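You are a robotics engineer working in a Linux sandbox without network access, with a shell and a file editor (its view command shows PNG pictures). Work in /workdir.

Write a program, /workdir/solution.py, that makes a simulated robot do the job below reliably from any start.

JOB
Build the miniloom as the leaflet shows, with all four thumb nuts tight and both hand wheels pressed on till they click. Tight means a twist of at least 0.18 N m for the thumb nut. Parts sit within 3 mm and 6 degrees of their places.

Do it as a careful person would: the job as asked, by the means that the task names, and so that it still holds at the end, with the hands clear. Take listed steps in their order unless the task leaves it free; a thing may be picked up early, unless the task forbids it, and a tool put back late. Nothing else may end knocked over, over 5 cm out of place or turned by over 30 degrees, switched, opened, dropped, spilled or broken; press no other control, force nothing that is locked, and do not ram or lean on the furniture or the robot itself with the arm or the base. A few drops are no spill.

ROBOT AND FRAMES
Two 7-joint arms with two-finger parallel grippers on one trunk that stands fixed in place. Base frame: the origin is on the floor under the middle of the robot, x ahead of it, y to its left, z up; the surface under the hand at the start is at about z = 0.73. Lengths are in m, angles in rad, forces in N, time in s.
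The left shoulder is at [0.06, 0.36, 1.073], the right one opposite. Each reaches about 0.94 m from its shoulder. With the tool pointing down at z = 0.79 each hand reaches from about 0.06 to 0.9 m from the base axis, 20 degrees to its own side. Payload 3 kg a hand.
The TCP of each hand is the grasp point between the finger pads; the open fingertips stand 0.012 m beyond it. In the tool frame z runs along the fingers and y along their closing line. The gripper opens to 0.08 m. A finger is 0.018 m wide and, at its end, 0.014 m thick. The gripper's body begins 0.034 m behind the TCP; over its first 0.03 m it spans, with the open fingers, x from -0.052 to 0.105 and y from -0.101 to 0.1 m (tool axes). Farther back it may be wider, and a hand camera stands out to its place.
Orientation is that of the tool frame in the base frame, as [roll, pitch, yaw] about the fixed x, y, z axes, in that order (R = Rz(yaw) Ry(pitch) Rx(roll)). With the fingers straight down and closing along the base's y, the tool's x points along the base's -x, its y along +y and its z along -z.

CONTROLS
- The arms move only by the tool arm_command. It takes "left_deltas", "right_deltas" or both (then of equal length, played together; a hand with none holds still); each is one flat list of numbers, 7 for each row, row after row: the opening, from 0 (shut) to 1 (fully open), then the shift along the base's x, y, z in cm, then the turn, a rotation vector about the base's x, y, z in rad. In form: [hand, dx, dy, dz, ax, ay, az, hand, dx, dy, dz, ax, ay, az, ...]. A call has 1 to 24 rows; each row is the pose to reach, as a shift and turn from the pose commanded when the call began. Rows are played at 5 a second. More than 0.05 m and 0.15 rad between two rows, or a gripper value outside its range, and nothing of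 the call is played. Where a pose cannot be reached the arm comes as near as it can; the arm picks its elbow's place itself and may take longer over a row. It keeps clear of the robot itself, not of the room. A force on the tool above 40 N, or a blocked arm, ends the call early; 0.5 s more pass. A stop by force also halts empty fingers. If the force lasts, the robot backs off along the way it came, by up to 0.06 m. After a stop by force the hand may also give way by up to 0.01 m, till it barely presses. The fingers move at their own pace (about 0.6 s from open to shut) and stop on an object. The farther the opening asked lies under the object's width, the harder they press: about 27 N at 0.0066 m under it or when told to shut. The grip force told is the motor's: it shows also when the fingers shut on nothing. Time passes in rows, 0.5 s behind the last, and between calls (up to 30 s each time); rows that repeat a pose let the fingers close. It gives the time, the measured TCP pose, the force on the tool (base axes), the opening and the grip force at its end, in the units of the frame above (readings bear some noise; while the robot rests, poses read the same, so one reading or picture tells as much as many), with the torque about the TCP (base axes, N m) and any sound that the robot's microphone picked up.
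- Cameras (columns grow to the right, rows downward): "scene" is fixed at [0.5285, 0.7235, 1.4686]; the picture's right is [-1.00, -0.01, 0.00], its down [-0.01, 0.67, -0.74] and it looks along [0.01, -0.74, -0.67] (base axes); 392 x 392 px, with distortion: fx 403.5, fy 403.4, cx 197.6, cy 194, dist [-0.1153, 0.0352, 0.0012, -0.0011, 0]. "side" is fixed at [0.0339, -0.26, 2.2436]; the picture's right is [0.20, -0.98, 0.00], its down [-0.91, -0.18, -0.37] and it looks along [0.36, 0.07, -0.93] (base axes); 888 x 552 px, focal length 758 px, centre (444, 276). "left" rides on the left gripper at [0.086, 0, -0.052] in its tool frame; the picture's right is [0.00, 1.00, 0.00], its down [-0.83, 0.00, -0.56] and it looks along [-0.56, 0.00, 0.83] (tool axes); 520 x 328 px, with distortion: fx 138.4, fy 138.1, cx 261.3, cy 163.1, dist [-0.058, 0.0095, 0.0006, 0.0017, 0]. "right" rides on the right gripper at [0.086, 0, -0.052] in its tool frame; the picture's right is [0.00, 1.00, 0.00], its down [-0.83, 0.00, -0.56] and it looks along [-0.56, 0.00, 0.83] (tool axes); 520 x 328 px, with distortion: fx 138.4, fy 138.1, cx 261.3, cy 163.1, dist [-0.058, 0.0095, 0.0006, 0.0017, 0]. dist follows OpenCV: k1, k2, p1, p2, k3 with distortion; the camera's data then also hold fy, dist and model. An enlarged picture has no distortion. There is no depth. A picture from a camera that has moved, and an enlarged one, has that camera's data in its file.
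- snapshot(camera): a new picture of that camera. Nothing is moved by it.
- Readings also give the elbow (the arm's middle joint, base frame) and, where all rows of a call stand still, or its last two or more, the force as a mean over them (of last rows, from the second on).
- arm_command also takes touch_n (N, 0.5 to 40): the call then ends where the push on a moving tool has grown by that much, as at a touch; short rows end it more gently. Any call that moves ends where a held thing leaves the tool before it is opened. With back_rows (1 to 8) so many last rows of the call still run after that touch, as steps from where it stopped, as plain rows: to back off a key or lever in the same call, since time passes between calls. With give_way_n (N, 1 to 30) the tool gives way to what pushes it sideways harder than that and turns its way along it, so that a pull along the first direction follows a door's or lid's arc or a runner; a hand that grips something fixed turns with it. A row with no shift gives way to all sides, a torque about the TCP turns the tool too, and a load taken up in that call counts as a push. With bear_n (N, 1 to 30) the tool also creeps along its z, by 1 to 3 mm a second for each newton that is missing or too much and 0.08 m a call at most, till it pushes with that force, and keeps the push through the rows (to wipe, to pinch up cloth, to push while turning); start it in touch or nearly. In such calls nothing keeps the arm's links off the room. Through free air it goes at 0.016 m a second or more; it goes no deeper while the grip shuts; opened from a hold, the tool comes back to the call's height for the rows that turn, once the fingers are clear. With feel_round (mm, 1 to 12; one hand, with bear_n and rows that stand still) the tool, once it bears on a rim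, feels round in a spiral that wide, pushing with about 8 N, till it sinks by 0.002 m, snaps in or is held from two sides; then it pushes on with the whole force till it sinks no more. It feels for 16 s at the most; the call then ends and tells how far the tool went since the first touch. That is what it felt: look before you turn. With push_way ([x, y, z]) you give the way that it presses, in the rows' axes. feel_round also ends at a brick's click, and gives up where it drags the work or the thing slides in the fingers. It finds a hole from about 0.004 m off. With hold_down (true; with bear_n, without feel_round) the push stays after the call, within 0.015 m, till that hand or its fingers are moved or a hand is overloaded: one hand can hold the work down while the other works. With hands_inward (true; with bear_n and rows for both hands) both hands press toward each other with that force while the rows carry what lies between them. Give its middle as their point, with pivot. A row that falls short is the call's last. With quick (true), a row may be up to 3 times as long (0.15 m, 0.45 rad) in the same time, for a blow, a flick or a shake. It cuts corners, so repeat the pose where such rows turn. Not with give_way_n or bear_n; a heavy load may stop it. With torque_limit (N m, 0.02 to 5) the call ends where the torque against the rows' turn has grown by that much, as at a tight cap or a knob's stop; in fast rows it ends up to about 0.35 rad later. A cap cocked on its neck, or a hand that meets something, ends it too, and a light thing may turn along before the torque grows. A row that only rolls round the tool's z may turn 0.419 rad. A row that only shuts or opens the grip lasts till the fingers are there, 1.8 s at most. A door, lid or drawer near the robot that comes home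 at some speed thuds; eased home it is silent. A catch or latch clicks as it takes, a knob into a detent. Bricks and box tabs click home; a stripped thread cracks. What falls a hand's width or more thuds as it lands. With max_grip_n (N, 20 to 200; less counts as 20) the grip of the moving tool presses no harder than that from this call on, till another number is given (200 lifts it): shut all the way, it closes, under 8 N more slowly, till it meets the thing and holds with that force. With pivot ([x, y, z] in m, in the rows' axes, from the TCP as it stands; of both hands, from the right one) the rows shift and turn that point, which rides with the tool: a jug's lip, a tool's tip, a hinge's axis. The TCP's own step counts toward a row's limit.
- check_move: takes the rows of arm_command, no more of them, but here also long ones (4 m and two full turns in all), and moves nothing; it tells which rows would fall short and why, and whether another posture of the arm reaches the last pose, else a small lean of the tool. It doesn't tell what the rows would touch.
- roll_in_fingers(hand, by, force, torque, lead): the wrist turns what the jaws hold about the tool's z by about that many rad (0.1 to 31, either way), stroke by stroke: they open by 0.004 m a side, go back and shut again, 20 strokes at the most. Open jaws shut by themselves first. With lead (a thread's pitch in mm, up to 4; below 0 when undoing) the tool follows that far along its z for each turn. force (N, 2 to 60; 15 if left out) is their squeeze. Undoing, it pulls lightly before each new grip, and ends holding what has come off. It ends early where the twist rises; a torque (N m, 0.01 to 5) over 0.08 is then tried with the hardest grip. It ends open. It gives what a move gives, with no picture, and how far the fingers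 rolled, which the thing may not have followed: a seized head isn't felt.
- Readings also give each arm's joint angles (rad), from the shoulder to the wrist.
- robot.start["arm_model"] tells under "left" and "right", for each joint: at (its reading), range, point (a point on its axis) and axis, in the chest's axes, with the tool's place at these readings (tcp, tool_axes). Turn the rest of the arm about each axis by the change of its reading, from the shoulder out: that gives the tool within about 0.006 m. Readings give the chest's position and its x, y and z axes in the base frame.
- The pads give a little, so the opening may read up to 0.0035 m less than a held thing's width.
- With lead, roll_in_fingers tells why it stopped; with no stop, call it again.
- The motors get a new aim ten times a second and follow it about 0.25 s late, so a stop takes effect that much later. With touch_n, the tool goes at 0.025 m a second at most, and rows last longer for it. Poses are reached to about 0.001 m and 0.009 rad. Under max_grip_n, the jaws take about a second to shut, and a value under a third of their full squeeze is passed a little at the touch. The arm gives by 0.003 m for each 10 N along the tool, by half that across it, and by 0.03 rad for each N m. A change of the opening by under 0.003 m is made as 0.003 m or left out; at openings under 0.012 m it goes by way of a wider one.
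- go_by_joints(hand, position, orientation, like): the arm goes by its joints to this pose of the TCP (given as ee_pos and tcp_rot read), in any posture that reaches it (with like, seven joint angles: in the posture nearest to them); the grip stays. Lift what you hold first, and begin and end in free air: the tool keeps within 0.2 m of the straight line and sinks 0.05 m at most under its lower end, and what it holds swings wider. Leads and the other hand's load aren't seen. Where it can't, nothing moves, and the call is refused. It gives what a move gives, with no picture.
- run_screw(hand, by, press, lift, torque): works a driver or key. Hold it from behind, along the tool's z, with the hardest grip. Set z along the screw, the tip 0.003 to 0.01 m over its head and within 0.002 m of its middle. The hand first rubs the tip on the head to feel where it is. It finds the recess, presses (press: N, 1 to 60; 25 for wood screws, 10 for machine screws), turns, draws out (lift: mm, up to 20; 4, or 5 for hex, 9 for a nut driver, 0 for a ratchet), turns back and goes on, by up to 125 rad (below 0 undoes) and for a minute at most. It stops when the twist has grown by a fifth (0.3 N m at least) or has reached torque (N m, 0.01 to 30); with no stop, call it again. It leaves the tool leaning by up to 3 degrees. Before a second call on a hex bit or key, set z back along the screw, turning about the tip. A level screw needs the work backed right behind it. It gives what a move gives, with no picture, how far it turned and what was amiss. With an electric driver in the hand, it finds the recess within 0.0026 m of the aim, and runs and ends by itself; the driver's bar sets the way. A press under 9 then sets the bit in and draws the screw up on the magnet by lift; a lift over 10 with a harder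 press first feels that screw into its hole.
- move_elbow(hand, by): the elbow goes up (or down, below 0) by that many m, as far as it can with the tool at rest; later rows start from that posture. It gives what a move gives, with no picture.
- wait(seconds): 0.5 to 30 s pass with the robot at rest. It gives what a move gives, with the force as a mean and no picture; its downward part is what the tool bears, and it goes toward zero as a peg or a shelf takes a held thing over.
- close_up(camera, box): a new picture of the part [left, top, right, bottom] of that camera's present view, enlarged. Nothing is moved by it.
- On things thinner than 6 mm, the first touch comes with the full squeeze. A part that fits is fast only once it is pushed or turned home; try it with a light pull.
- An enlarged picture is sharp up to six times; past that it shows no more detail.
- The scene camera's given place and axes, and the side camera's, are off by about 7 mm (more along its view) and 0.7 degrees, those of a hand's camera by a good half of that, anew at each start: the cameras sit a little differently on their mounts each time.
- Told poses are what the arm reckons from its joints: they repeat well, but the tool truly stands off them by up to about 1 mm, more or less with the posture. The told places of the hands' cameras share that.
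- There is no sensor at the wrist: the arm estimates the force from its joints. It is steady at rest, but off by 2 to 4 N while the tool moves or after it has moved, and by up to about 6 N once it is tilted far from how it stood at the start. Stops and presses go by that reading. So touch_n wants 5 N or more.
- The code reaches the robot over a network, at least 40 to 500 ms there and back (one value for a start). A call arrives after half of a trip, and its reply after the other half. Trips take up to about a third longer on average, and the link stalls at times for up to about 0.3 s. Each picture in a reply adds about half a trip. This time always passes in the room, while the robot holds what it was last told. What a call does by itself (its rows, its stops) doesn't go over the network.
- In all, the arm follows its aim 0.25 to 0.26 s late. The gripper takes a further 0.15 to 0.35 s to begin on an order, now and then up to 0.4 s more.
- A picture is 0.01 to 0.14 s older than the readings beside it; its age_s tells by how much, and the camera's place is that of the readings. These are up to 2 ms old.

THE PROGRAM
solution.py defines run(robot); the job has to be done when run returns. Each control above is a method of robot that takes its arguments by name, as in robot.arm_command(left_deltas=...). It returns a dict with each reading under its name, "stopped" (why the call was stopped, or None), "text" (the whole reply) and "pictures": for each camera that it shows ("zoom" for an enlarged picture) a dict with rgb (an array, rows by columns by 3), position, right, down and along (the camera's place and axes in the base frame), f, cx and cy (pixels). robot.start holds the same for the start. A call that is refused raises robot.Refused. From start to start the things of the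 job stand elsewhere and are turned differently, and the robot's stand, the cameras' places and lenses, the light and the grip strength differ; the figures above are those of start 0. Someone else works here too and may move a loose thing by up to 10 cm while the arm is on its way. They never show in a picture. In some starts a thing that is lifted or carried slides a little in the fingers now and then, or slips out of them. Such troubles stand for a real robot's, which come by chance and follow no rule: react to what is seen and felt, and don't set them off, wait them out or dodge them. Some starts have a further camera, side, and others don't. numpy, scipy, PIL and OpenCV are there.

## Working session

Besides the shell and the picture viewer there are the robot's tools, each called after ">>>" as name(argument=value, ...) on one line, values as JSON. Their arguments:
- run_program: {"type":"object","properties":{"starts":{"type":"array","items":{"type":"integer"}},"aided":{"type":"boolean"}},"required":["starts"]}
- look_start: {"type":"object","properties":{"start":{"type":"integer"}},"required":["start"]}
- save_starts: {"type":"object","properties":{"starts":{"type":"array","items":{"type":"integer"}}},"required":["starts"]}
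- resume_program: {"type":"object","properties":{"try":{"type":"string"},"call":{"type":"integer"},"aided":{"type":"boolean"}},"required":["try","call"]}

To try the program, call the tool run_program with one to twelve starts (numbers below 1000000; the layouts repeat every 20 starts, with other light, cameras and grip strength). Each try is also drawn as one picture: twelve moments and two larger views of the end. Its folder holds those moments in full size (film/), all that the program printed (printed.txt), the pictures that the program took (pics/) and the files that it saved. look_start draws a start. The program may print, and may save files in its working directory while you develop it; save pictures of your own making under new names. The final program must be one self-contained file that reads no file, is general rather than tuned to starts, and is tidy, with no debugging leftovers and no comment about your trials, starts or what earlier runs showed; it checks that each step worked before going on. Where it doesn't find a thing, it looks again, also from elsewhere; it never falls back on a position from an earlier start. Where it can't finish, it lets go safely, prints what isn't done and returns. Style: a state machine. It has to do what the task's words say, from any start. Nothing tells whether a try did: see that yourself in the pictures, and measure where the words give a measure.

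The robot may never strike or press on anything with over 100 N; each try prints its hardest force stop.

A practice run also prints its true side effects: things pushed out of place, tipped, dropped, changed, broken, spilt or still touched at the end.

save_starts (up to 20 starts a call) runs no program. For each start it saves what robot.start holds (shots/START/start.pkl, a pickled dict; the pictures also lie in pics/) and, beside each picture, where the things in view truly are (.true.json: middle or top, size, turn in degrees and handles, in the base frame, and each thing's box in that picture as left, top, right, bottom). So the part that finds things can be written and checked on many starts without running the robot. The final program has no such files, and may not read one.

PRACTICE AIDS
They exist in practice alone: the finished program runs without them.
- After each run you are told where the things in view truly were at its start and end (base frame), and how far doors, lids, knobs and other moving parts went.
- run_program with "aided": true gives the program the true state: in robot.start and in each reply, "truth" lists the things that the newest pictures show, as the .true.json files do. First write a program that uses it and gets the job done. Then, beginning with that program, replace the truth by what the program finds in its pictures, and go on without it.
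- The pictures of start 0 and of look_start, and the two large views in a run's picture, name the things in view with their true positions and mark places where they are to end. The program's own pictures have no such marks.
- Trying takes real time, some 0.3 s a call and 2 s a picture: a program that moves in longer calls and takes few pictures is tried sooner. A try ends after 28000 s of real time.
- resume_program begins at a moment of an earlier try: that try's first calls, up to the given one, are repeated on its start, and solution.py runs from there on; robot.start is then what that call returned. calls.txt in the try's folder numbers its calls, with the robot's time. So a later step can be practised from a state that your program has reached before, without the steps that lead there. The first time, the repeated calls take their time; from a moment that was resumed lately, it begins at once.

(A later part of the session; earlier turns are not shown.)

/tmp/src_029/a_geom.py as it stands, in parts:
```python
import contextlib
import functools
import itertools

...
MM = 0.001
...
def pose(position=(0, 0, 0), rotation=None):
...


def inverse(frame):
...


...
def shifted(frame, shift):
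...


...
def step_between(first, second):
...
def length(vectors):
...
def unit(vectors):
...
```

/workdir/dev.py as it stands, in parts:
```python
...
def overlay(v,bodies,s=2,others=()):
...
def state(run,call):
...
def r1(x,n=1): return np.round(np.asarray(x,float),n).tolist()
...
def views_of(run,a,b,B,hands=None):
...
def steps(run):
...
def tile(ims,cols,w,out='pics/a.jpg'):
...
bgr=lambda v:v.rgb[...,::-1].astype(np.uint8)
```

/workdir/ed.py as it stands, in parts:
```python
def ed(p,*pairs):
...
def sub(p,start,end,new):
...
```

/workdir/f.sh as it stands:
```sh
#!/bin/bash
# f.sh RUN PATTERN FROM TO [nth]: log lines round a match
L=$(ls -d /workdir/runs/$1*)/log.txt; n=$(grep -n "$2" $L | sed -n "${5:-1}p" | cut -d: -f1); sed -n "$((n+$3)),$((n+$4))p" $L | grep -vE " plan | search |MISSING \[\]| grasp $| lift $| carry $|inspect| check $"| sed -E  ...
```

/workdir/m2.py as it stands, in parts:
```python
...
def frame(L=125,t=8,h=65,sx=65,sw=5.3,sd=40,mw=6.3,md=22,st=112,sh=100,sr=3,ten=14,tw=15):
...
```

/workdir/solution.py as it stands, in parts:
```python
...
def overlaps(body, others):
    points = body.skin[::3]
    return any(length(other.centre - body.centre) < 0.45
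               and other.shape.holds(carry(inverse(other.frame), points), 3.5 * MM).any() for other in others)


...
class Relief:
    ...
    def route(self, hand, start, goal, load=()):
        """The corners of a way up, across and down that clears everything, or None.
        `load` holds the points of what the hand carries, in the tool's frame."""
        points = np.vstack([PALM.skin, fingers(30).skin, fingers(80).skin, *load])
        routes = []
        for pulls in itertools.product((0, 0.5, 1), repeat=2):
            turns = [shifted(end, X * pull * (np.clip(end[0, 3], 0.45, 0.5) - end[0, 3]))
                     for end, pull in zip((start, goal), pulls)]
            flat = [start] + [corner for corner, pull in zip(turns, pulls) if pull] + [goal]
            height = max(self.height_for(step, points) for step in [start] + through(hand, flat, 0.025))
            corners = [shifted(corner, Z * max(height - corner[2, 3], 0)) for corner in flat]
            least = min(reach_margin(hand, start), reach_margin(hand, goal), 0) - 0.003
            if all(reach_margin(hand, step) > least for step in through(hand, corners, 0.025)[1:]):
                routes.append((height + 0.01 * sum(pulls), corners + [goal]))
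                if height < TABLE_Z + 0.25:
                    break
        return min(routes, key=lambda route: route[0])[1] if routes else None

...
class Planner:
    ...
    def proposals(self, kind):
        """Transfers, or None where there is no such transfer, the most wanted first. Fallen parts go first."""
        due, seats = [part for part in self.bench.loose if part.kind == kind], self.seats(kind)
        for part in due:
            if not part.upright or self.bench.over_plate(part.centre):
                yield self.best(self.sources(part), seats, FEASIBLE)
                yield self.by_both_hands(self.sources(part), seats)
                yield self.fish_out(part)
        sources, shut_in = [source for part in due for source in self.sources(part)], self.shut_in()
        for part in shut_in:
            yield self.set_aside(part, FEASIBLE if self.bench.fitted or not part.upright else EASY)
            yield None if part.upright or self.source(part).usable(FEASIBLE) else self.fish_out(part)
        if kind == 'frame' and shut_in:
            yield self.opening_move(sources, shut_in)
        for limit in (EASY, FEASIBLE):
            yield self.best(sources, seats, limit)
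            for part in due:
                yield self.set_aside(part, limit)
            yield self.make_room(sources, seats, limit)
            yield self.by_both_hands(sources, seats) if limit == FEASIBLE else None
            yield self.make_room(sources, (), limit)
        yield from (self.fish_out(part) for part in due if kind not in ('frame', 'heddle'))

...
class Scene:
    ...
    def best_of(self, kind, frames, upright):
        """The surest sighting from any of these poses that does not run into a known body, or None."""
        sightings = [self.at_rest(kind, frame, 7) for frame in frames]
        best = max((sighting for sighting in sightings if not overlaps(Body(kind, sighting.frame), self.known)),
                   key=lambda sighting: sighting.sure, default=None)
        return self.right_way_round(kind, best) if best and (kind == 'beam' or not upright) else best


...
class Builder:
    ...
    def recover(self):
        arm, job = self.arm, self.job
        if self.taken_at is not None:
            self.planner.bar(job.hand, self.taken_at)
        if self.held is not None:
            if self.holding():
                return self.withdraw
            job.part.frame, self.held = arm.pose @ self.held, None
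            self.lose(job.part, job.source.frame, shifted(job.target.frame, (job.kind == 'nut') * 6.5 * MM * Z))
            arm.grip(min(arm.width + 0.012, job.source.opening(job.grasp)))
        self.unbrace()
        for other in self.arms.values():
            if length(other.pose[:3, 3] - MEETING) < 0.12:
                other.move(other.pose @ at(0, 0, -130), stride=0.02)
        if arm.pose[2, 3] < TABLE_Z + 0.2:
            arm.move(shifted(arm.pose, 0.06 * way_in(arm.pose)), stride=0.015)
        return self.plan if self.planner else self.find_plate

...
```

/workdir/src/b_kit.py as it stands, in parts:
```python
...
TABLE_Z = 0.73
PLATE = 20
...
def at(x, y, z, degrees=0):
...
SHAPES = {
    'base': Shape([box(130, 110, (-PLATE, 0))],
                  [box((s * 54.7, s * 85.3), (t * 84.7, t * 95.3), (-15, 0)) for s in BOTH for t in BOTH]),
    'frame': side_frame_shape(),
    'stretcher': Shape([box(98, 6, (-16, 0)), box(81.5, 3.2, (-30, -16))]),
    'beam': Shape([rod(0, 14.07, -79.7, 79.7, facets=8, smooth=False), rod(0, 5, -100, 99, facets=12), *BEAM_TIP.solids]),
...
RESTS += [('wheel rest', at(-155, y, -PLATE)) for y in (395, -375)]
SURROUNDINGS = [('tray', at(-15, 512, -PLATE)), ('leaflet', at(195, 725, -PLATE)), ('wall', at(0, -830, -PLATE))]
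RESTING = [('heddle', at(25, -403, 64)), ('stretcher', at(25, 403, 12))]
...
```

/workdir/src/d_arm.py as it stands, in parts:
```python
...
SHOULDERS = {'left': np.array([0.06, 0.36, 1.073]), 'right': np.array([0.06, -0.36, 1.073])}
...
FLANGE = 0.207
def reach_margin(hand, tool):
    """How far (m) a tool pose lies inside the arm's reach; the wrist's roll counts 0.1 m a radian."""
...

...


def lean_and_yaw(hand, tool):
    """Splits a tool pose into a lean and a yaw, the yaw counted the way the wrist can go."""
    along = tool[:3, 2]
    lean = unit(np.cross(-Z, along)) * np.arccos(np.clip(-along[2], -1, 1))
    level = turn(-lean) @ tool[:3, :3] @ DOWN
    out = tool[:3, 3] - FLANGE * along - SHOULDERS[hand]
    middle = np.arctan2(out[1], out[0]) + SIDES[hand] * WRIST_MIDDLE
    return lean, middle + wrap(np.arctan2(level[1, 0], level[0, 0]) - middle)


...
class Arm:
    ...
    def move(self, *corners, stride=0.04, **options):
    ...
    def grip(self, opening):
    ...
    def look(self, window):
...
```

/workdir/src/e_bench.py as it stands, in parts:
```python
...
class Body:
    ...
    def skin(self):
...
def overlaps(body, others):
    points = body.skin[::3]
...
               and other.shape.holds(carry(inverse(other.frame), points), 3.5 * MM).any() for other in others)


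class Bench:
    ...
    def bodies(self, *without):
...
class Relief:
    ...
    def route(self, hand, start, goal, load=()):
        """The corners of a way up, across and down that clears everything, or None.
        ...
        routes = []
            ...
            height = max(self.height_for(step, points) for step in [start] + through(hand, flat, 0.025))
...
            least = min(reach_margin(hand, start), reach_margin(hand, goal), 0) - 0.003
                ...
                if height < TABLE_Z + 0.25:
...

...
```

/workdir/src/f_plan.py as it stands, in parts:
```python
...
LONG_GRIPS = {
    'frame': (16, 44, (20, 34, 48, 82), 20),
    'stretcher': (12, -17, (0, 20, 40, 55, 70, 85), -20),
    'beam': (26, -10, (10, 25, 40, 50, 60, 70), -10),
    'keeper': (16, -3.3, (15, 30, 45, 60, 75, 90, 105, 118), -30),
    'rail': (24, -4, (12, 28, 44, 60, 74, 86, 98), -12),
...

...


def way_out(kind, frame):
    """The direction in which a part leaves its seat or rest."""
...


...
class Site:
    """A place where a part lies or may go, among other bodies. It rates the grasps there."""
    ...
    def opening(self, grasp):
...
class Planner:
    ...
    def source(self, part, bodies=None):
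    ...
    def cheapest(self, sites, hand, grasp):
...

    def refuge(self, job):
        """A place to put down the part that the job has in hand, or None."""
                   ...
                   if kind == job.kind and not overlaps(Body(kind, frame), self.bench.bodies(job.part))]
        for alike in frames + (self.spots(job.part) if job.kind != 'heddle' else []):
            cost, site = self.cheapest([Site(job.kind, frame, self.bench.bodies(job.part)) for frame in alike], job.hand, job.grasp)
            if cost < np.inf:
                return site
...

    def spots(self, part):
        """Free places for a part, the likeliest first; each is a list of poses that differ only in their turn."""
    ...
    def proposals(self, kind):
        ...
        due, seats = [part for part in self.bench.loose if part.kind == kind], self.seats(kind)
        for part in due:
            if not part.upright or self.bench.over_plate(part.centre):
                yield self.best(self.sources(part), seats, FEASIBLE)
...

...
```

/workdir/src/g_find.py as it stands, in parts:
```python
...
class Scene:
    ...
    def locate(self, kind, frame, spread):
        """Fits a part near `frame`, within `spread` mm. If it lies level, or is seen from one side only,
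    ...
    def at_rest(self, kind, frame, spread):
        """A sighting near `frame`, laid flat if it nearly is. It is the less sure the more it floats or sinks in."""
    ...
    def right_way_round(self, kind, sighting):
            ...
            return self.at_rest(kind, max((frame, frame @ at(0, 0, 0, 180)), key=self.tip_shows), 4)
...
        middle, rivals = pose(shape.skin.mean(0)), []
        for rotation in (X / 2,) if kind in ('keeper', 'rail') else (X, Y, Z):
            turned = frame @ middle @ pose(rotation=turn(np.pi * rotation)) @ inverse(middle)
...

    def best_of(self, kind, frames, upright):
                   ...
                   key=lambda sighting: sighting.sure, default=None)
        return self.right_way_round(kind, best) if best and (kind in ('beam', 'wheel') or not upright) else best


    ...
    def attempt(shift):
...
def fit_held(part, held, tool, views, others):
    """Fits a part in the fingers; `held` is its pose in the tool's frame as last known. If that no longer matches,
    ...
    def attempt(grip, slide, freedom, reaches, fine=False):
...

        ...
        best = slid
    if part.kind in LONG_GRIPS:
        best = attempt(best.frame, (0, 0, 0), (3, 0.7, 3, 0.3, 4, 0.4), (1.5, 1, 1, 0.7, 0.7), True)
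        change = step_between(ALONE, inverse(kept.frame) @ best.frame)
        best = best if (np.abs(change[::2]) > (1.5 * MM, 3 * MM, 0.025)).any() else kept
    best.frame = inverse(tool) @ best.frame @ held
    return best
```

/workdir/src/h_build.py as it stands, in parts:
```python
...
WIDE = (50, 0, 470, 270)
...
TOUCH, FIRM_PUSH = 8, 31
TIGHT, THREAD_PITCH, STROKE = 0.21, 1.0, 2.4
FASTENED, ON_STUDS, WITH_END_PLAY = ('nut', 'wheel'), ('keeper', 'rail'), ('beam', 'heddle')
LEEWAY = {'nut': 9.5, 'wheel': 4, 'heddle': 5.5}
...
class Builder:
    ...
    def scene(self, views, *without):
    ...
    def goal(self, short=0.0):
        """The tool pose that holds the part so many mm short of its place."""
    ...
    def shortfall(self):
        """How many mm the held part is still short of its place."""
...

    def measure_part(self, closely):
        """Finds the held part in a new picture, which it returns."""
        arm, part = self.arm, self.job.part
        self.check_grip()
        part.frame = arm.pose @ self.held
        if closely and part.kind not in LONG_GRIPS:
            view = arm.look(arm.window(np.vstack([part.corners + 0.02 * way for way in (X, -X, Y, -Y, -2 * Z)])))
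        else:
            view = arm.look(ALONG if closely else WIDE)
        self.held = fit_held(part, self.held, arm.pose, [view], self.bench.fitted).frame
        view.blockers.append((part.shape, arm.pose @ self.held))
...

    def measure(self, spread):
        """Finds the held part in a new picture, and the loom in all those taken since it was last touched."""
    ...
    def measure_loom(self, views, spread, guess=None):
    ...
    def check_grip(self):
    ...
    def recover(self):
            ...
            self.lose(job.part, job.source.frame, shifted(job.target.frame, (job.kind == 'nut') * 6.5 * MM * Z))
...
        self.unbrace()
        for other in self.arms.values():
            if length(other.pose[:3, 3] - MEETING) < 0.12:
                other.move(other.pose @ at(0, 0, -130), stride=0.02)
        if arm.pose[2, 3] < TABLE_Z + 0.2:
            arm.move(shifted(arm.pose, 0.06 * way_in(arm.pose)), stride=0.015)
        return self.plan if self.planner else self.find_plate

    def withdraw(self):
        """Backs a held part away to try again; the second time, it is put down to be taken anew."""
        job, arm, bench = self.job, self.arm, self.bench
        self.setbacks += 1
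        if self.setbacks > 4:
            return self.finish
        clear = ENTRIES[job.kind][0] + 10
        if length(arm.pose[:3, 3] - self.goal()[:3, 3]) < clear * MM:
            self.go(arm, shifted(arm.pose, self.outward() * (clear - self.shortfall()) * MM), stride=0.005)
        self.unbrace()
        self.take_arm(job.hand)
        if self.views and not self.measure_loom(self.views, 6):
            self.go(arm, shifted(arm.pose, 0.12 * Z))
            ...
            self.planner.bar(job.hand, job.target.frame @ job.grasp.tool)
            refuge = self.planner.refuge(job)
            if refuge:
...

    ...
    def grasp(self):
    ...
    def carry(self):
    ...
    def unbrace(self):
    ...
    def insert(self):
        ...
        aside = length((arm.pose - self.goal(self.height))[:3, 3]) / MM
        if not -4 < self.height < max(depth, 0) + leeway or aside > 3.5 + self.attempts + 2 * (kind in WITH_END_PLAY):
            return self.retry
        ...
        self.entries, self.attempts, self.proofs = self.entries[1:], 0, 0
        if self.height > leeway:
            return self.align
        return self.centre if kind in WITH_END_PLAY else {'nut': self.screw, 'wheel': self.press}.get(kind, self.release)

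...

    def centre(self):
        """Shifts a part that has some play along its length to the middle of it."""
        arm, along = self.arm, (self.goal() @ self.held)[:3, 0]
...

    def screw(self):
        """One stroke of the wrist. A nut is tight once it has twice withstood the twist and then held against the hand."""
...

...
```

```bash
cd /workdir && cat > /tmp/ed3.py <<'E'
from ed import *
ed('src/e_bench.py','''    return any(length(other.centre - body.centre) < 0.45
''','''    return any(length(other.centre - body.centre) < 5 * MM or length(other.centre - body.centre) < 0.45
''',
"corners = [shifted(corner, Z * max(height - corner[2, 3], 0)) for corner in flat]","corners = [eased(hand, shifted(corner, Z * max(height - corner[2, 3], 0))) for corner in flat]")
ed('src/d_arm.py','''def lean_and_yaw(''','''def eased(hand, tool):
    """The tool pose, or one a little farther out if it is too near to the shoulder."""
    away = unit((carry(tool, -FLANGE * Z) - SHOULDERS[hand]) * (1, 1, 0))
    return shifted(tool, away * max((0, 0.015, 0.03), key=lambda far: min(
        reach_margin(hand, shifted(tool, far * away)), 0) - 0.1 * far))


def lean_and_yaw(''')
ed('src/g_find.py','''        middle, rivals = pose(shape.skin.mean(0)), []
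''','''        if on_peg(kind, frame):
            return sighting if frame[1, 0] < 0 else self.at_rest(kind, frame @ at(4, 0, 0, 180), 4)
        middle, rivals = pose(shape.skin.mean(0)), []
''',"(kind == 'beam' or not upright) else best","(kind in ('beam', 'wheel') or not upright) else best")
ed('src/f_plan.py','''def way_out(kind, frame):
    """The direction in which a part leaves its seat or rest."""
    return frame[:3, 0] if kind == 'wheel' and abs(frame[2, 0]) < 0.2 and frame[2, 3] > TABLE_Z + 0.026 else Z
''','''def on_peg(kind, frame):
    return kind == 'wheel' and abs(frame[1, 0]) > 0.9 and frame[2, 3] > TABLE_Z + 0.026


def way_out(kind, frame):
    """The direction in which a part leaves its seat or rest."""
    return frame[:3, 0] if on_peg(kind, frame) else Z
''',"for part in due if kind not in ('frame', 'heddle'))","for part in due\n                    if kind not in ('frame', 'heddle') and not on_peg(kind, part.frame))")
ed('src/h_build.py',"arm.grip(min(arm.width + 0.012, job.source.opening(job.grasp)))","arm.grip(min(arm.width + 0.012, (job.grasp.width + 8) * MM))")
E
python3 /tmp/ed3.py; W=130 ./f.sh 033_start111 " retry" -16 -4 | grep -v "loom\|stop:"; ls runs/033_start111/o20* runs/033_start111/o21[01]*; python3 - <<'E'
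import cv2,glob,numpy as np
f=sorted(glob.glob('runs/033_start111/o20*')+glob.glob('runs/033_start111/o210*'))
from dev import *
B=state('033_start111',211); V=views_of('033_start111',205,211,B); v=V[-1]
cv2.imwrite('pics/a.jpg',overlay(v,[(SHAPES['keeper'],v.blockers[0][1]@B.held)],1.6))
E
```

```text
   locate keeper [0.83 0.82 0.86] [-0.2 -0 0 0 0 4.1]
192 t399 approach == right keeper mid -30 pitch 0 cost 2.2 from [5 -226 -15] to [-1 -90 71] 
   locate keeper [0.97 1 0.88] [-0.1 0.1 -0 -0 -0 -3.4]
204 t428 sight short -66.5 err [65.7 -138.2 0 -6.2 -0.4 3073.3] F [2.8 -2.1 0.1] w 15.4
   held [0.78 0.12] 181 [8.3 -1.1 -1 -0.2 -6.3 -3.5]
208 t437 align short 60.4 err [-8.1 0 0 5.3 -9.7 10.6] F [3.4 -1.8 -0.7] w 15.4
   held [0.77 0.12] 170 [0 -0.1 0.2 -0 0.6 2]
runs/033_start111/o200_keeper.jpg
runs/033_start111/o208_loom.jpg
runs/033_start111/o210_loom.jpg
```

View /workdir/pics/a.jpg

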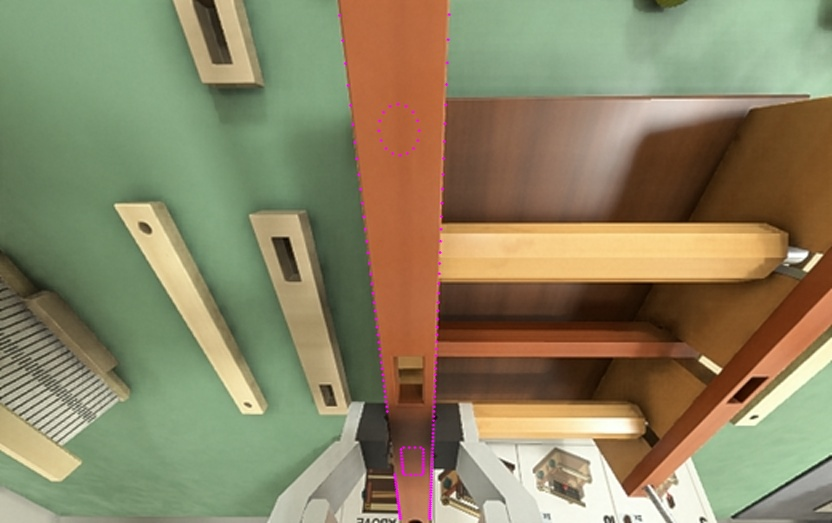

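```bash
cd /workdir; for s in 111 115; do tail -22 runs/033_start$s/log.txt | grep -v "loom\|stop:\|plan\|block" | sed -E 's/\.0([],])/\1/g; s/, / /g; s/ q .*//' | cut -c1-120; done; grep "locate heddle" runs/033*/log.txt | awk -F: '{a[$1]=$2} END{for(k in a) print substr(k,15,3),a[k]}' | sort | cut -c1-80
```

```text
859 t1853 r3031 align short 107.7 err [-0 -1.1 0 -81.6 11.9 1.4] F [1.6 -2.7 -1.1] w 7.5
   held [0.89 0.84] 137 [18.1 0.3 1.5 7.5 -124.6 -7.1]
   held [0.91 0.5] 135 [6.5 0.4 -0.6 -4.7 -12.5 -2]
   held [0.83 0.5] 136 [-0.7 -0.9 2.5 3.2 28.9 6.1]
866 t1868 r3060 insert short 80.4 err [-0.3 0.3 0 -5.2 -2.2 1.5] F [2.1 -3 -1.2] w 7.5
      at [0.7 -2.5 26.8]
   feel: the right tool went since the first touch: [-0.0011 -0.0011 -0.022] | stopped in row 3 (right hand): it sank an
      at [-0.2 -4 4.5]
868 t1878 r3087 centre short 4.5 err [-0.2 -4 0 24.7 -8.6 6.5] F [1.6 -2.1 0.7] w 7.5
869 t1880 r3094 release short 5.3 err [0.8 -2.4 0 20.7 -6.6 5.5] F [1 -6.4 0.1] w 7.5
871 t1885 r3100 check 
   locate heddle [0.84 0.88 0.83] [0.1 2.4 0 0 0 -2.9]
872 t1885 r3101 finish 
905 t2174 r3093 align short 100.8 err [0.4 -0.8 0 -6.8 4.2 -0.2] F [0.2 0.3 -1.3] w 7.4
   held [0.9 0.67] 86 [-0.6 -0.2 -0.1 -0.1 1.5 0.4]
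908 t2180 r3098 insert short 80.4 err [0.6 0.3 0 0.6 3 -3] F [-0.2 0 -1.1] w 7.4
910 t2187 r3115 align short 20.7 err [-0 -0.6 0 7.6 -4.2 -1] F [-1.4 -2.6 2.5] w 7.4
   held [1 0.73] 87 [0.5 0 -0.2 -0.1 1 1.2]
      at [0.7 -2 19.1]
913 t2192 r3136 insert short 19.1 err [0.7 -2 0 -2.1 -0.3 -0.7] F [0.1 -1.4 -2.1] w 7.4
      at [0.8 -2.6 18.2]
   feel: the right tool went since the first touch: [-0.0017 -0.0013 -0.0015] | head pan tilt: [0.005 0.922]
915 t2213 r3223 centre short 1.0 err [-0.5 -3.6 0 11.9 -3.4 -0.7] F [5.3 7.2 4.7] w 7.4
916 t2215 r3231 release short 1.3 err [-0.6 -3.1 0 10.9 1.7 -7.7] F [3.5 -1.3 5.5] w 7.4
918 t2221 r3238 check 
   locate heddle [0.72 0.91 0.77] [-0.4 -1.7 0 -0 0 3.4]
919 t2221 r3239 finish 
101    locate heddle [0.82, 0.96, 0.77] [-0.1, 0.8, 0.0, -0.0, -0.0, 0.6]
103    locate heddle [0.92, 0.99, 0.89] [0.2, 0.7, 0.0, 0.0, -0.0, 3.7]
107    locate heddle [0.74, 0.92, 0.86] [0.9, -0.2, 0.0, 0.0, 0.0, -8.1]
109    locate heddle [0.7, 0.78, 0.68] [0.2, 0.2, 0.0, -0.0, -0.0, 2.3]
110    locate heddle [0.84, 0.9, 0.67] [0.5, 1.0, 0.0, -0.0, -0.0, 3.6]
111    locate heddle [0.84, 0.88, 0.83] [0.1, 2.4, 0.0, 0.0, 0.0, -2.9]
112    locate heddle [0.8, 0.99, 0.76] [0.3, 1.1, 0.0, 0.0, -0.0, -0.7]
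113    locate heddle [0.8, 0.99, 0.74] [0.1, 0.7, 0.0, -0.0, 0.0, 2.8]
115    locate heddle [0.72, 0.91, 0.77] [-0.4, -1.7, 0.0, -0.0, 0.0, 3.4]
116    locate heddle [0.78, 0.95, 0.74] [-0.2, -0.1, 0.0, -0.0, -0.0, 2.6]
117    locate heddle [0.91, 0.99, 0.74] [0.4, 0.9, 0.0, -0.0, -0.0, 0.1]
119    locate heddle [0.8, 0.82, 0.83] [-0.6, 1.0, 0.0, -0.0, -0.0, 7.2]
```

```bash
cd /workdir && python3 - <<'E'
from dev import *
B=state('033_start101',961); V=views_of('033_start101',959,961,B)
a=bgr(V[0]); b=cv2.imread('start0/pics/000_side.png'); c=cv2.imread(sorted(glob.glob('runs/033_start101/film/*'))[-2]); print(c.shape)
tile([a,b],2,600)
E
```

```text
(400, 640, 3)
```

View /workdir/pics/a.jpg

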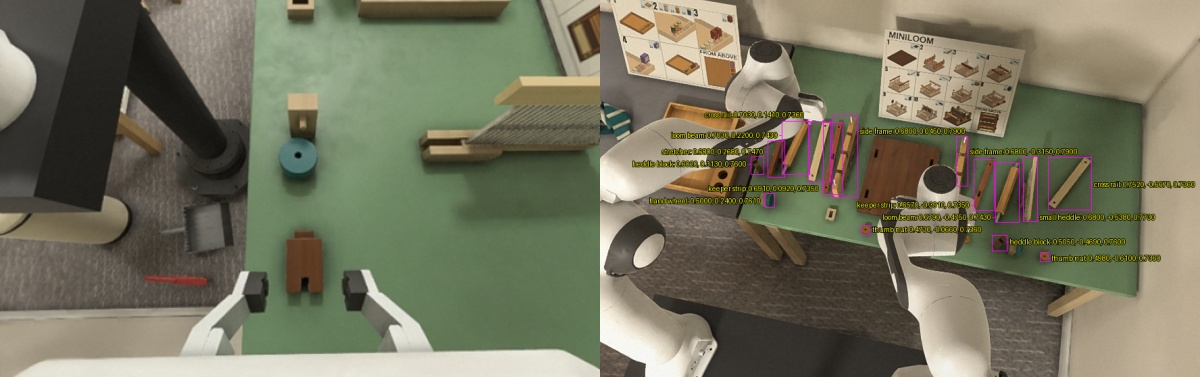

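```bash
cd /workdir && sed -n '/^class Transfer/,/^def /p' src/f_plan.py | head -16; cat > /tmp/ed4.py <<'E'
from ed import *
ed('src/b_kit.py','at(0, -830, -PLATE)','at(0, -810, -PLATE)')
ed('src/a_geom.py','import contextlib\n','import contextlib\nimport copy\n')
ed('src/g_find.py','''    if part.kind in LONG_GRIPS:
        best = attempt(''','''    if part.kind in LONG_GRIPS:
        if best.weakest < 0.35:
            slid = max((attempt(tool, (*far * held[:3:2, 0], 0), (4, 0.7, 2, 0.2, 2, 0.3), (4, 3, 2, 1.5, 1))
                        for far in range(-102, 103, 6)), key=lambda found: found.merit)
            best = slid if slid.merit > max(best.merit + 0.3, 1.5) else best
        best = attempt(''')
ed('src/f_plan.py','''        for alike in frames + (self.spots(job.part) if job.kind != 'heddle' else []):
            cost, site = self.cheapest([Site(job.kind, frame, self.bench.bodies(job.part)) for frame in alike], job.hand, job.grasp)
''','''        frames += self.spots(job.part) if job.kind != 'heddle' else []
        actual = copy.copy(job.grasp)
        actual.tool = pose(inverse(held)[:3, 3] * X + job.grasp.tool[:3, 3] * (Y + Z), held[:3, :3].T)
        for grasp, alike in itertools.product((actual, job.grasp), frames[:60]):
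            sites = [Site(job.kind, frame, self.bench.bodies(job.part)) for frame in alike]
            cost, site = self.cheapest(sites, job.hand, grasp)
''','def refuge(self, job):','def refuge(self, job, held):')
ed('src/h_build.py','self.planner.refuge(job)','self.planner.refuge(job, self.held)',
"FASTENED, ON_STUDS, WITH_END_PLAY = ('nut', 'wheel'), ('keeper', 'rail'), ('beam', 'heddle')","FASTENED, ON_STUDS = ('nut', 'wheel'), ('keeper', 'rail')",
"2 * (kind in WITH_END_PLAY)","2 * (kind == 'heddle')",
'''        if self.height > leeway:
            return self.align
        return self.centre if kind in WITH_END_PLAY else {''','''        return self.align if self.height > leeway else {''',
'''        self.unbrace()
        return self.check
''','''        self.unbrace()
        return self.centre if job.kind == 'heddle' and job.target.seat is not None else self.check

    def centre(self):
        """The heddle has play along its length. If it lies off the middle, it is taken once more and shifted."""
        job, arm, views = self.job, self.arm, [self.arm.look(WIDE)]
        self.measure_loom(views, 6)
        found, along = self.scene(views, job.part).locate(job.kind, job.part.frame, 4), job.part.frame[:3, 0]
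        off = along * (along @ (found.frame[:3, 3] - job.part.centre))
        self.attempts += 1
        if length(off) < 1.5 * MM or self.attempts > 3:
            return self.check
        tool = shifted(job.part.frame @ job.grasp.tool, off)
        if not arm.move(shifted(tool, 0.03 * Z), tool, stride=0.005, touch_n=TOUCH):
            arm.grip(0)
            arm.move(shifted(arm.pose, MM * Z), shifted(arm.pose, MM * Z - off), stride=MM)
            arm.grip(job.target.opening(job.grasp))
        arm.move(shifted(tool, 0.07 * Z), stride=0.012)
        return self.centre
''')
sub('src/h_build.py','    def centre(self):\n        """Shifts a part','    def screw(self):','')
E
python3 /tmp/ed4.py; ./build.sh; python3 - <<'E'
from dev import *
B=state('033_start111',204); v=views_of('033_start111',204,208,B)[0]; tool=v.blockers[0][1]
import time; t=time.time(); F=fit_held(B.job.part,B.held,tool,[v],B.bench.fitted); print(F.quality,F.weakest,r1(step_between(B.held,F.frame)*1e3),time.time()-t)
s=B.planner.refuge(B.job,F.frame); print(r1(s.frame[:3,3],3),r1(B.job.source.frame[:3,3],3),time.time()-t)
E
export W=130; for s in 117 119; do echo "== $s"; n=$(grep -n " withdraw" runs/033_start$s/log.txt | head -1 | cut -d: -f1); sed -n "$((n-22)),$((n+10))p" runs/033_start$s/log.txt | grep -v "loom\|stop:\| plan\|reach:\|grasp\|lift\|carry"| sed -E 's/\.0([],])/\1/g; s/, / /g; s/ q .*//' | cut -c1-120; done
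```

```text
class Transfer:
    """One pick and place. With a `sequel`, the place is in the air, where the other hand takes over."""

    def __init__(self, hand, grasp, source, target, cost, sequel=None):
        self.hand, self.grasp, self.source, self.target, self.cost = hand, grasp, source, target, cost
        self.part, self.kind, self.sequel = source.part, source.kind, sequel


class Planner:
    """Chooses the next transfer: a part to its seat, or something that must be moved first."""

    def __init__(self, bench):
        self.bench, self.barred = bench, []

    def bar(self, hand, tool):
        """Notes a tool pose that has not worked out."""
0.9655053511584822 0.9361693135523891 [54.7, -1.2, -0.7, 0.3, -6.8, -3.6] 1.3227641582489014
[0.813, -0.296, 0.735] [0.66, -0.31, 0.735] 1.8873333930969238
== 117
261 t532 r522 thread short 27.7 err [0.2 -0.4 0 -3.9 2.5 -1.6] F [-0.5 -0.1 1.8] w 23.4
   held [0.93 0.9] 118 [-0 -0.4 0.1 0.1 0.6 0.4]
264 t540 r540 release short -1.0 err [0.7 0.4 0 -0.5 -0.9 -1.9] F [-0.2 -0.7 2.4] w 23.4
266 t546 r546 check 
   locate rail [0.92 0.99 0.78] [0.2 0.2 -0 -0 0 -3.7]
267 t546 r547 approach == left rail mid -54 pitch -25 cost 3.7 from [-173 46 -14] to [106 -3 82] 
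272 t558 r553 inspect 
   locate rail [0.9 0.95 0.94] [0.8 -1.6 0 -0 -0 -1.4]
277 t568 r560 sight short -75.8 err [-287.4 46.7 0 3.3 0.9 129.4] F [1.6 -1.2 -1] w 23.2
   held [0.83 0.82] 182 [9.4 0.1 18.6 -5.7 202.1 11.1]
280 t574 r566 align short 39.6 err [-0.2 -3.2 0 196.8 -8.2 -9] F [0.6 -0.5 0] w 23.2
   held [0.43 0.4] 180 [-3.8 0.7 -6.1 -3.9 -66 -2.6]
   held [0.8 0.71] 30 [12.4 -0.1 14.4 1.9 182.4 -3.5]
284 t579 r573 recover 
284 t579 r573 withdraw 
288 t591 r584 set_down short 40.2 err [-0.1 0.2 0 2.9 -0.5 -1.3] F [0.4 -1.4 -0.5] w 23.2
   held [0.81 0.67] 30 [-0.2 -0 -0.2 0.1 3.8 -0.4]
      at [0.1 1.8 13.4]
290 t595 r589 release short 13.4 err [0.1 1.8 0 21.8 8.9 6.7] F [0.8 -0.2 -1.2] w 23.2
292 t600 r592 check 
   locate rail [0.86 0.92 0.95] [0.6 -0.4 -0 -0 -0 4.8]
== 119
454 t831 r1227 insert short 15.5 err [0.4 0.7 0 0.4 -0.8 4.8] F [-0.8 -0.3 0.7] w 25.1
      at [0.4 0.3 11.9]
   feel: the left tool went since the first touch: [-0.0045 0.0055 -0.0005]
456 t850 r1303 retry short 5.9 err [-4.4 6 0 -0.6 1.2 -13.2] F [-3.2 3.7 9.8] w 25.1
   held [0.97 0.94] 56 [0.2 0.1 0.3 0 1.9 -0]
458 t852 r1310 align short 13.4 err [-0.7 -0.3 0 1.7 -0.3 -37.6] F [-3.5 -2.4 -11.5] w 25.1
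   held [0.86 0.81] 56 [-0.4 -0.2 -0.1 0.1 5.4 0]
   held [0.89 0.85] 62 [-0.4 -0.1 -0 -0.1 6 0]
463 t858 r1320 insert short 16.2 err [-0.1 -0.3 0 -4.7 -1.8 0.2] F [-0.4 -0.4 0.7] w 25.1
      at [0.2 -0.5 12.2]
   feel: the left tool went since the first touch: [-0.004 -0.0013 -0.0061] | stopped in row 3 (left hand): it sank and 
      at [-4.1 -1.8 6.1]
465 t867 r1345 retry short 6.1 err [-4.1 -1.8 0 2.3 -3.6 -1.8] F [0.9 -1.1 2.3] w 25.1
   held [0.86 0.77] 60 [0.1 -0.1 0.5 -0 331.9 0.1]
467 t868 r1349 recover 
467 t868 r1349 withdraw 
469 t876 r1357 set_down short 39.9 err [0.3 -0.2 0 -1.9 -3.8 -1.8] F [0.1 -1.6 0.7] w 25.1
   held [0.95 0.78] 56 [4.8 0.3 -4 -0.7 55.8 0.4]
      at [0.2 -0.6 2.7]
471 t880 r1360 release short 2.7 err [0.2 -0.6 0 0.6 0.4 6.5] F [-0.2 -0.8 2.4] w 24.8 h 6.1 proofs 2 roll -0.0 gf 41.3
473 t884 r1362 check 
   locate nut [0.88 0.92 0.79] [3.6 -2.8 0.1 -0 -0 -10.7]
   locate nut [0.88 0.92 0.79] [3.6 -2.8 0.1 -0 -0 -10.7]
```

```bash
cd /workdir && cat > /tmp/ed5.py <<'E'
from ed import *
ed('src/h_build.py','''        self.check_grip()
        self.height = self.shortfall()
        aside = length((arm.pose - self.goal(self.height))[:3, 3]) / MM
        if not -4 < self.height < max(depth, 0) + leeway or aside > 3.5 + self.attempts + 2 * (kind == 'heddle'):
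''','''        self.check_grip()
        if self.aside() > 3:
            self.views = []
            self.measure(7)
        self.height = self.shortfall()
        if not -4 < self.height < max(depth, 0) + leeway or self.aside() > 3.5 + self.attempts + 2 * (kind == 'heddle'):
''','''    def measure_part(self''','''    def aside(self):
        """How many mm the held part lies beside the way to its place."""
        return length((self.arm.pose - self.goal(self.shortfall()))[:3, 3]) / MM

    def measure_part(self''')
E
python3 /tmp/ed5.py; ./build.sh; for k in frame stretcher beam nut wheel block; do echo $k $(python3 ins.py $k 033 029 | tr '|' '\n' | grep '#' | awk '{n++; f+=($0~/ f/); r+=gsub(/#/,"#")>1} END{print n,"feel",f,"retry",r}'); done; grep -c " retry" runs/033*/log.txt | tr '\n' ' '; export W=150; ./f.sh 033_start113 "limit at 40" -6 4; ./f.sh 033_start107 " recover" -8 1; grep -B12 -m1 -A3 "search" runs/033_start107/log.txt | tail -3; sed -n '/def approach/,/def inspect/p' src/h_build.py | head -3
```

```text
frame 48 feel 23 retry 7
stretcher 24 feel 2 retry 1
beam 48 feel 4 retry 3
nut 85 feel 18 retry 4
wheel 41 feel 7 retry 7
block 38 feel 13 retry 1
runs/033_start101/log.txt:1 runs/033_start103/log.txt:0 runs/033_start107/log.txt:1 runs/033_start109/log.txt:1 runs/033_start110/log.txt:0 runs/033_start111/log.txt:6 runs/033_start112/log.txt:1 runs/033_start113/log.txt:1 runs/033_start115/log.txt:2 runs/033_start116/log.txt:0 runs/033_start117/log.txt:1 runs/033_start119/log.txt:3    locate frame [0.93 0.97 0.83] [0 0.1 0.1 -0 0 0.5]
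94 t208 approach == left stretcher mid -20 pitch 0 cost 0.6 from [14 459 10] to [-5 -0 41] 
   locate stretcher [0.96 0.99 0.93] [0.2 0 0.1 0 -0 -0]
   stop: stopped in row 1 (left hand): the force on the tool passed its limit at 40 N (the readings are from after the 
      at [1.4 434.2 -31.3]
104 t228 sight short -11.5 err [1.2 434.1 0 -1 -1 1797.6] F [1 1.2 -2.1] w 11.6
   held [0.94 0.92] 111 [0 0 -0 0 -0.1 -0.5]
266 t527 release short -0.1 err [0.6 -0.2 0 1.2 3.9 0.5] F [-2.1 -1.8 3.7] w 23.4
   loom [0.75 0.7] 494 [0.5 1.6 -0.2 -0.4 0.1 -7.7]
   locate rail [0.9 0.98 0.69] [0.4 -0.5 0 -0 -0 3.6]
269 t532 approach == left nut mid 0 pitch 0 cost 1.1 from [-190 -183 -14] to [-107 92 94] 
   reach: left hand out of reach approached as far as the arm can: row 5 (row 5: the arm would meet the other arm; short by 0.007 m and 0.0 rad)
274 t547 recover  q [-1.6 -0.4 2.8 2 0.2 0.7 1.1]
   reach: right hand out of reach, approached as far as the arm can: row 1
   reach: left hand out of reach, approached as far as the arm can: row 1
   reach: left hand out of reach, approached as far as the arm can: row 1
    def approach(self):
        """Goes over the part if the arm can follow the whole transfer; if not from here, perhaps from nearer by."""
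        job = self.job
```

```bash
cd /workdir; for k in frame stretcher beam nut wheel block; do echo $k; python3 ins.py $k 033 029 | awk -F'|' '{for(i=2;i<=NF;i++){s=$i; if(gsub(/#/,"#",s)>1) print $1,s}}' | cut -c1-130; done
```

```text
frame
60   r20,0: #61 11 f #68 14 f 1 =1.3 
61   l20,0: #97 4 f #104 14 f 1 =0.9
77   r20,0: #63 11 f 1 #70 12 f 1 =0.9 
78   l20,0: #61 10 f #68 13 f 0 =0.4 
78   r20,0: #108 11 f #115 =0.2
113   r20,0: #62 11 f #69 1 =0.6 
117   r20,0: #63 10 f -1 #70 13 f -0 =-0.3 
stretcher
67   l-20,0: #106 4 f #113 2 =2.1
beam
61   r-10,0: #183 18 f 0 #190 2 =2.4
67   l-10,0: #133 4 f 4 #140 1 =1.0 
107   r50,0: #159 34 f 28 f 28 #167 6 f 0 =1.3
nut
66   l0,0: #434 12 f 6 #443 17 f 6 #452 18 f 6 =6.0 
109   r0,0: #523 13 f 6 #530 14 f 7 =6.8
119   l0,0: #454 12 f #463 12 f 6 =2.7 
119   r0,0: #582 12 f #589 6 =6.3
wheel
60   r-6,-30: #686 -0 f #693 =-2.4
62   r-6,-30: #666 1 f -0 #675 =-1.6 
77   r-6,-30: #698 0 f #705 =-1.8
101   r-6,-30: #725 1 f -1 #732 =-1.2 
111   r-6,-30: #737 -0 f 0 #744 =-2.0 
111   r-5,-34: #780 1 f #787 =-1.8
115   r-5,-37: #830 0 f -0 #837 =-2.0
block
112   r7,-15: #729 6 f 7 #736 6 f -1 =-0.8
```

```bash
cd /workdir && python3 - <<'E'
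from dev import *
run='033_start107'
for c in [a for a,n in steps(run) if n=='withdraw'][::2][:8]:
    B=state(run,c); j=B.job
    hover=B.goal(35); r=B.route(B.arm,B.arm.pose,hover,B.held)
    print(c,r1(hover[:3,2],2),r1(reach_margin('right',hover),3),None if r is None else [r1(x[:3,3],3) for x in r])
E
timeout 500 sh tp.sh 2>&1 | grep -iE "fail|none|stuck|error|done" | cut -c1-100 | head -30; cat tp.sh
```

```text
833 [-0.01, 0.6, -0.8] 0.016 [[0.25, -0.454, 0.825], [0.25, -0.468, 0.825], [0.25, -0.468, 0.765]]
864 [0.0, 0.6, -0.8] 0.016 [[0.25, -0.455, 0.824], [0.249, -0.47, 0.824], [0.249, -0.47, 0.764]]
897 [-0.15, 0.5, -0.85] 0.016 [[0.25, -0.454, 0.825], [0.25, -0.469, 0.825], [0.25, -0.469, 0.764]]
917 [-0.16, 0.5, -0.85] 0.017 [[0.25, -0.455, 0.824], [0.25, -0.471, 0.824], [0.25, -0.471, 0.764]]
1038 [-0.02, 0.6, -0.8] 0.017 [[0.251, -0.454, 0.825], [0.251, -0.469, 0.825], [0.251, -0.469, 0.764]]
1054 [-0.17, 0.49, -0.85] 0.017 [[0.25, -0.456, 0.824], [0.251, -0.47, 0.824], [0.251, -0.47, 0.764]]
1081 [-0.02, 0.6, -0.8] 0.018 [[0.251, -0.457, 0.824], [0.251, -0.472, 0.824], [0.251, -0.472, 0.764]]
1097 [-0.17, 0.49, -0.85] 0.018 [[0.251, -0.456, 0.824], [0.251, -0.471, 0.824], [0.251, -0.471, 0.764]]
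export OMP_NUM_THREADS=1 OPENBLAS_NUM_THREADS=1; (timeout 500 python3 t_plan.py $(seq 0 9) > /tmp/a 2>&1 &  timeout 500 python3 t_plan.py $(seq 10 19) >/tmp/b 2>&1; wait); cat /tmp/a /tmp/b
```

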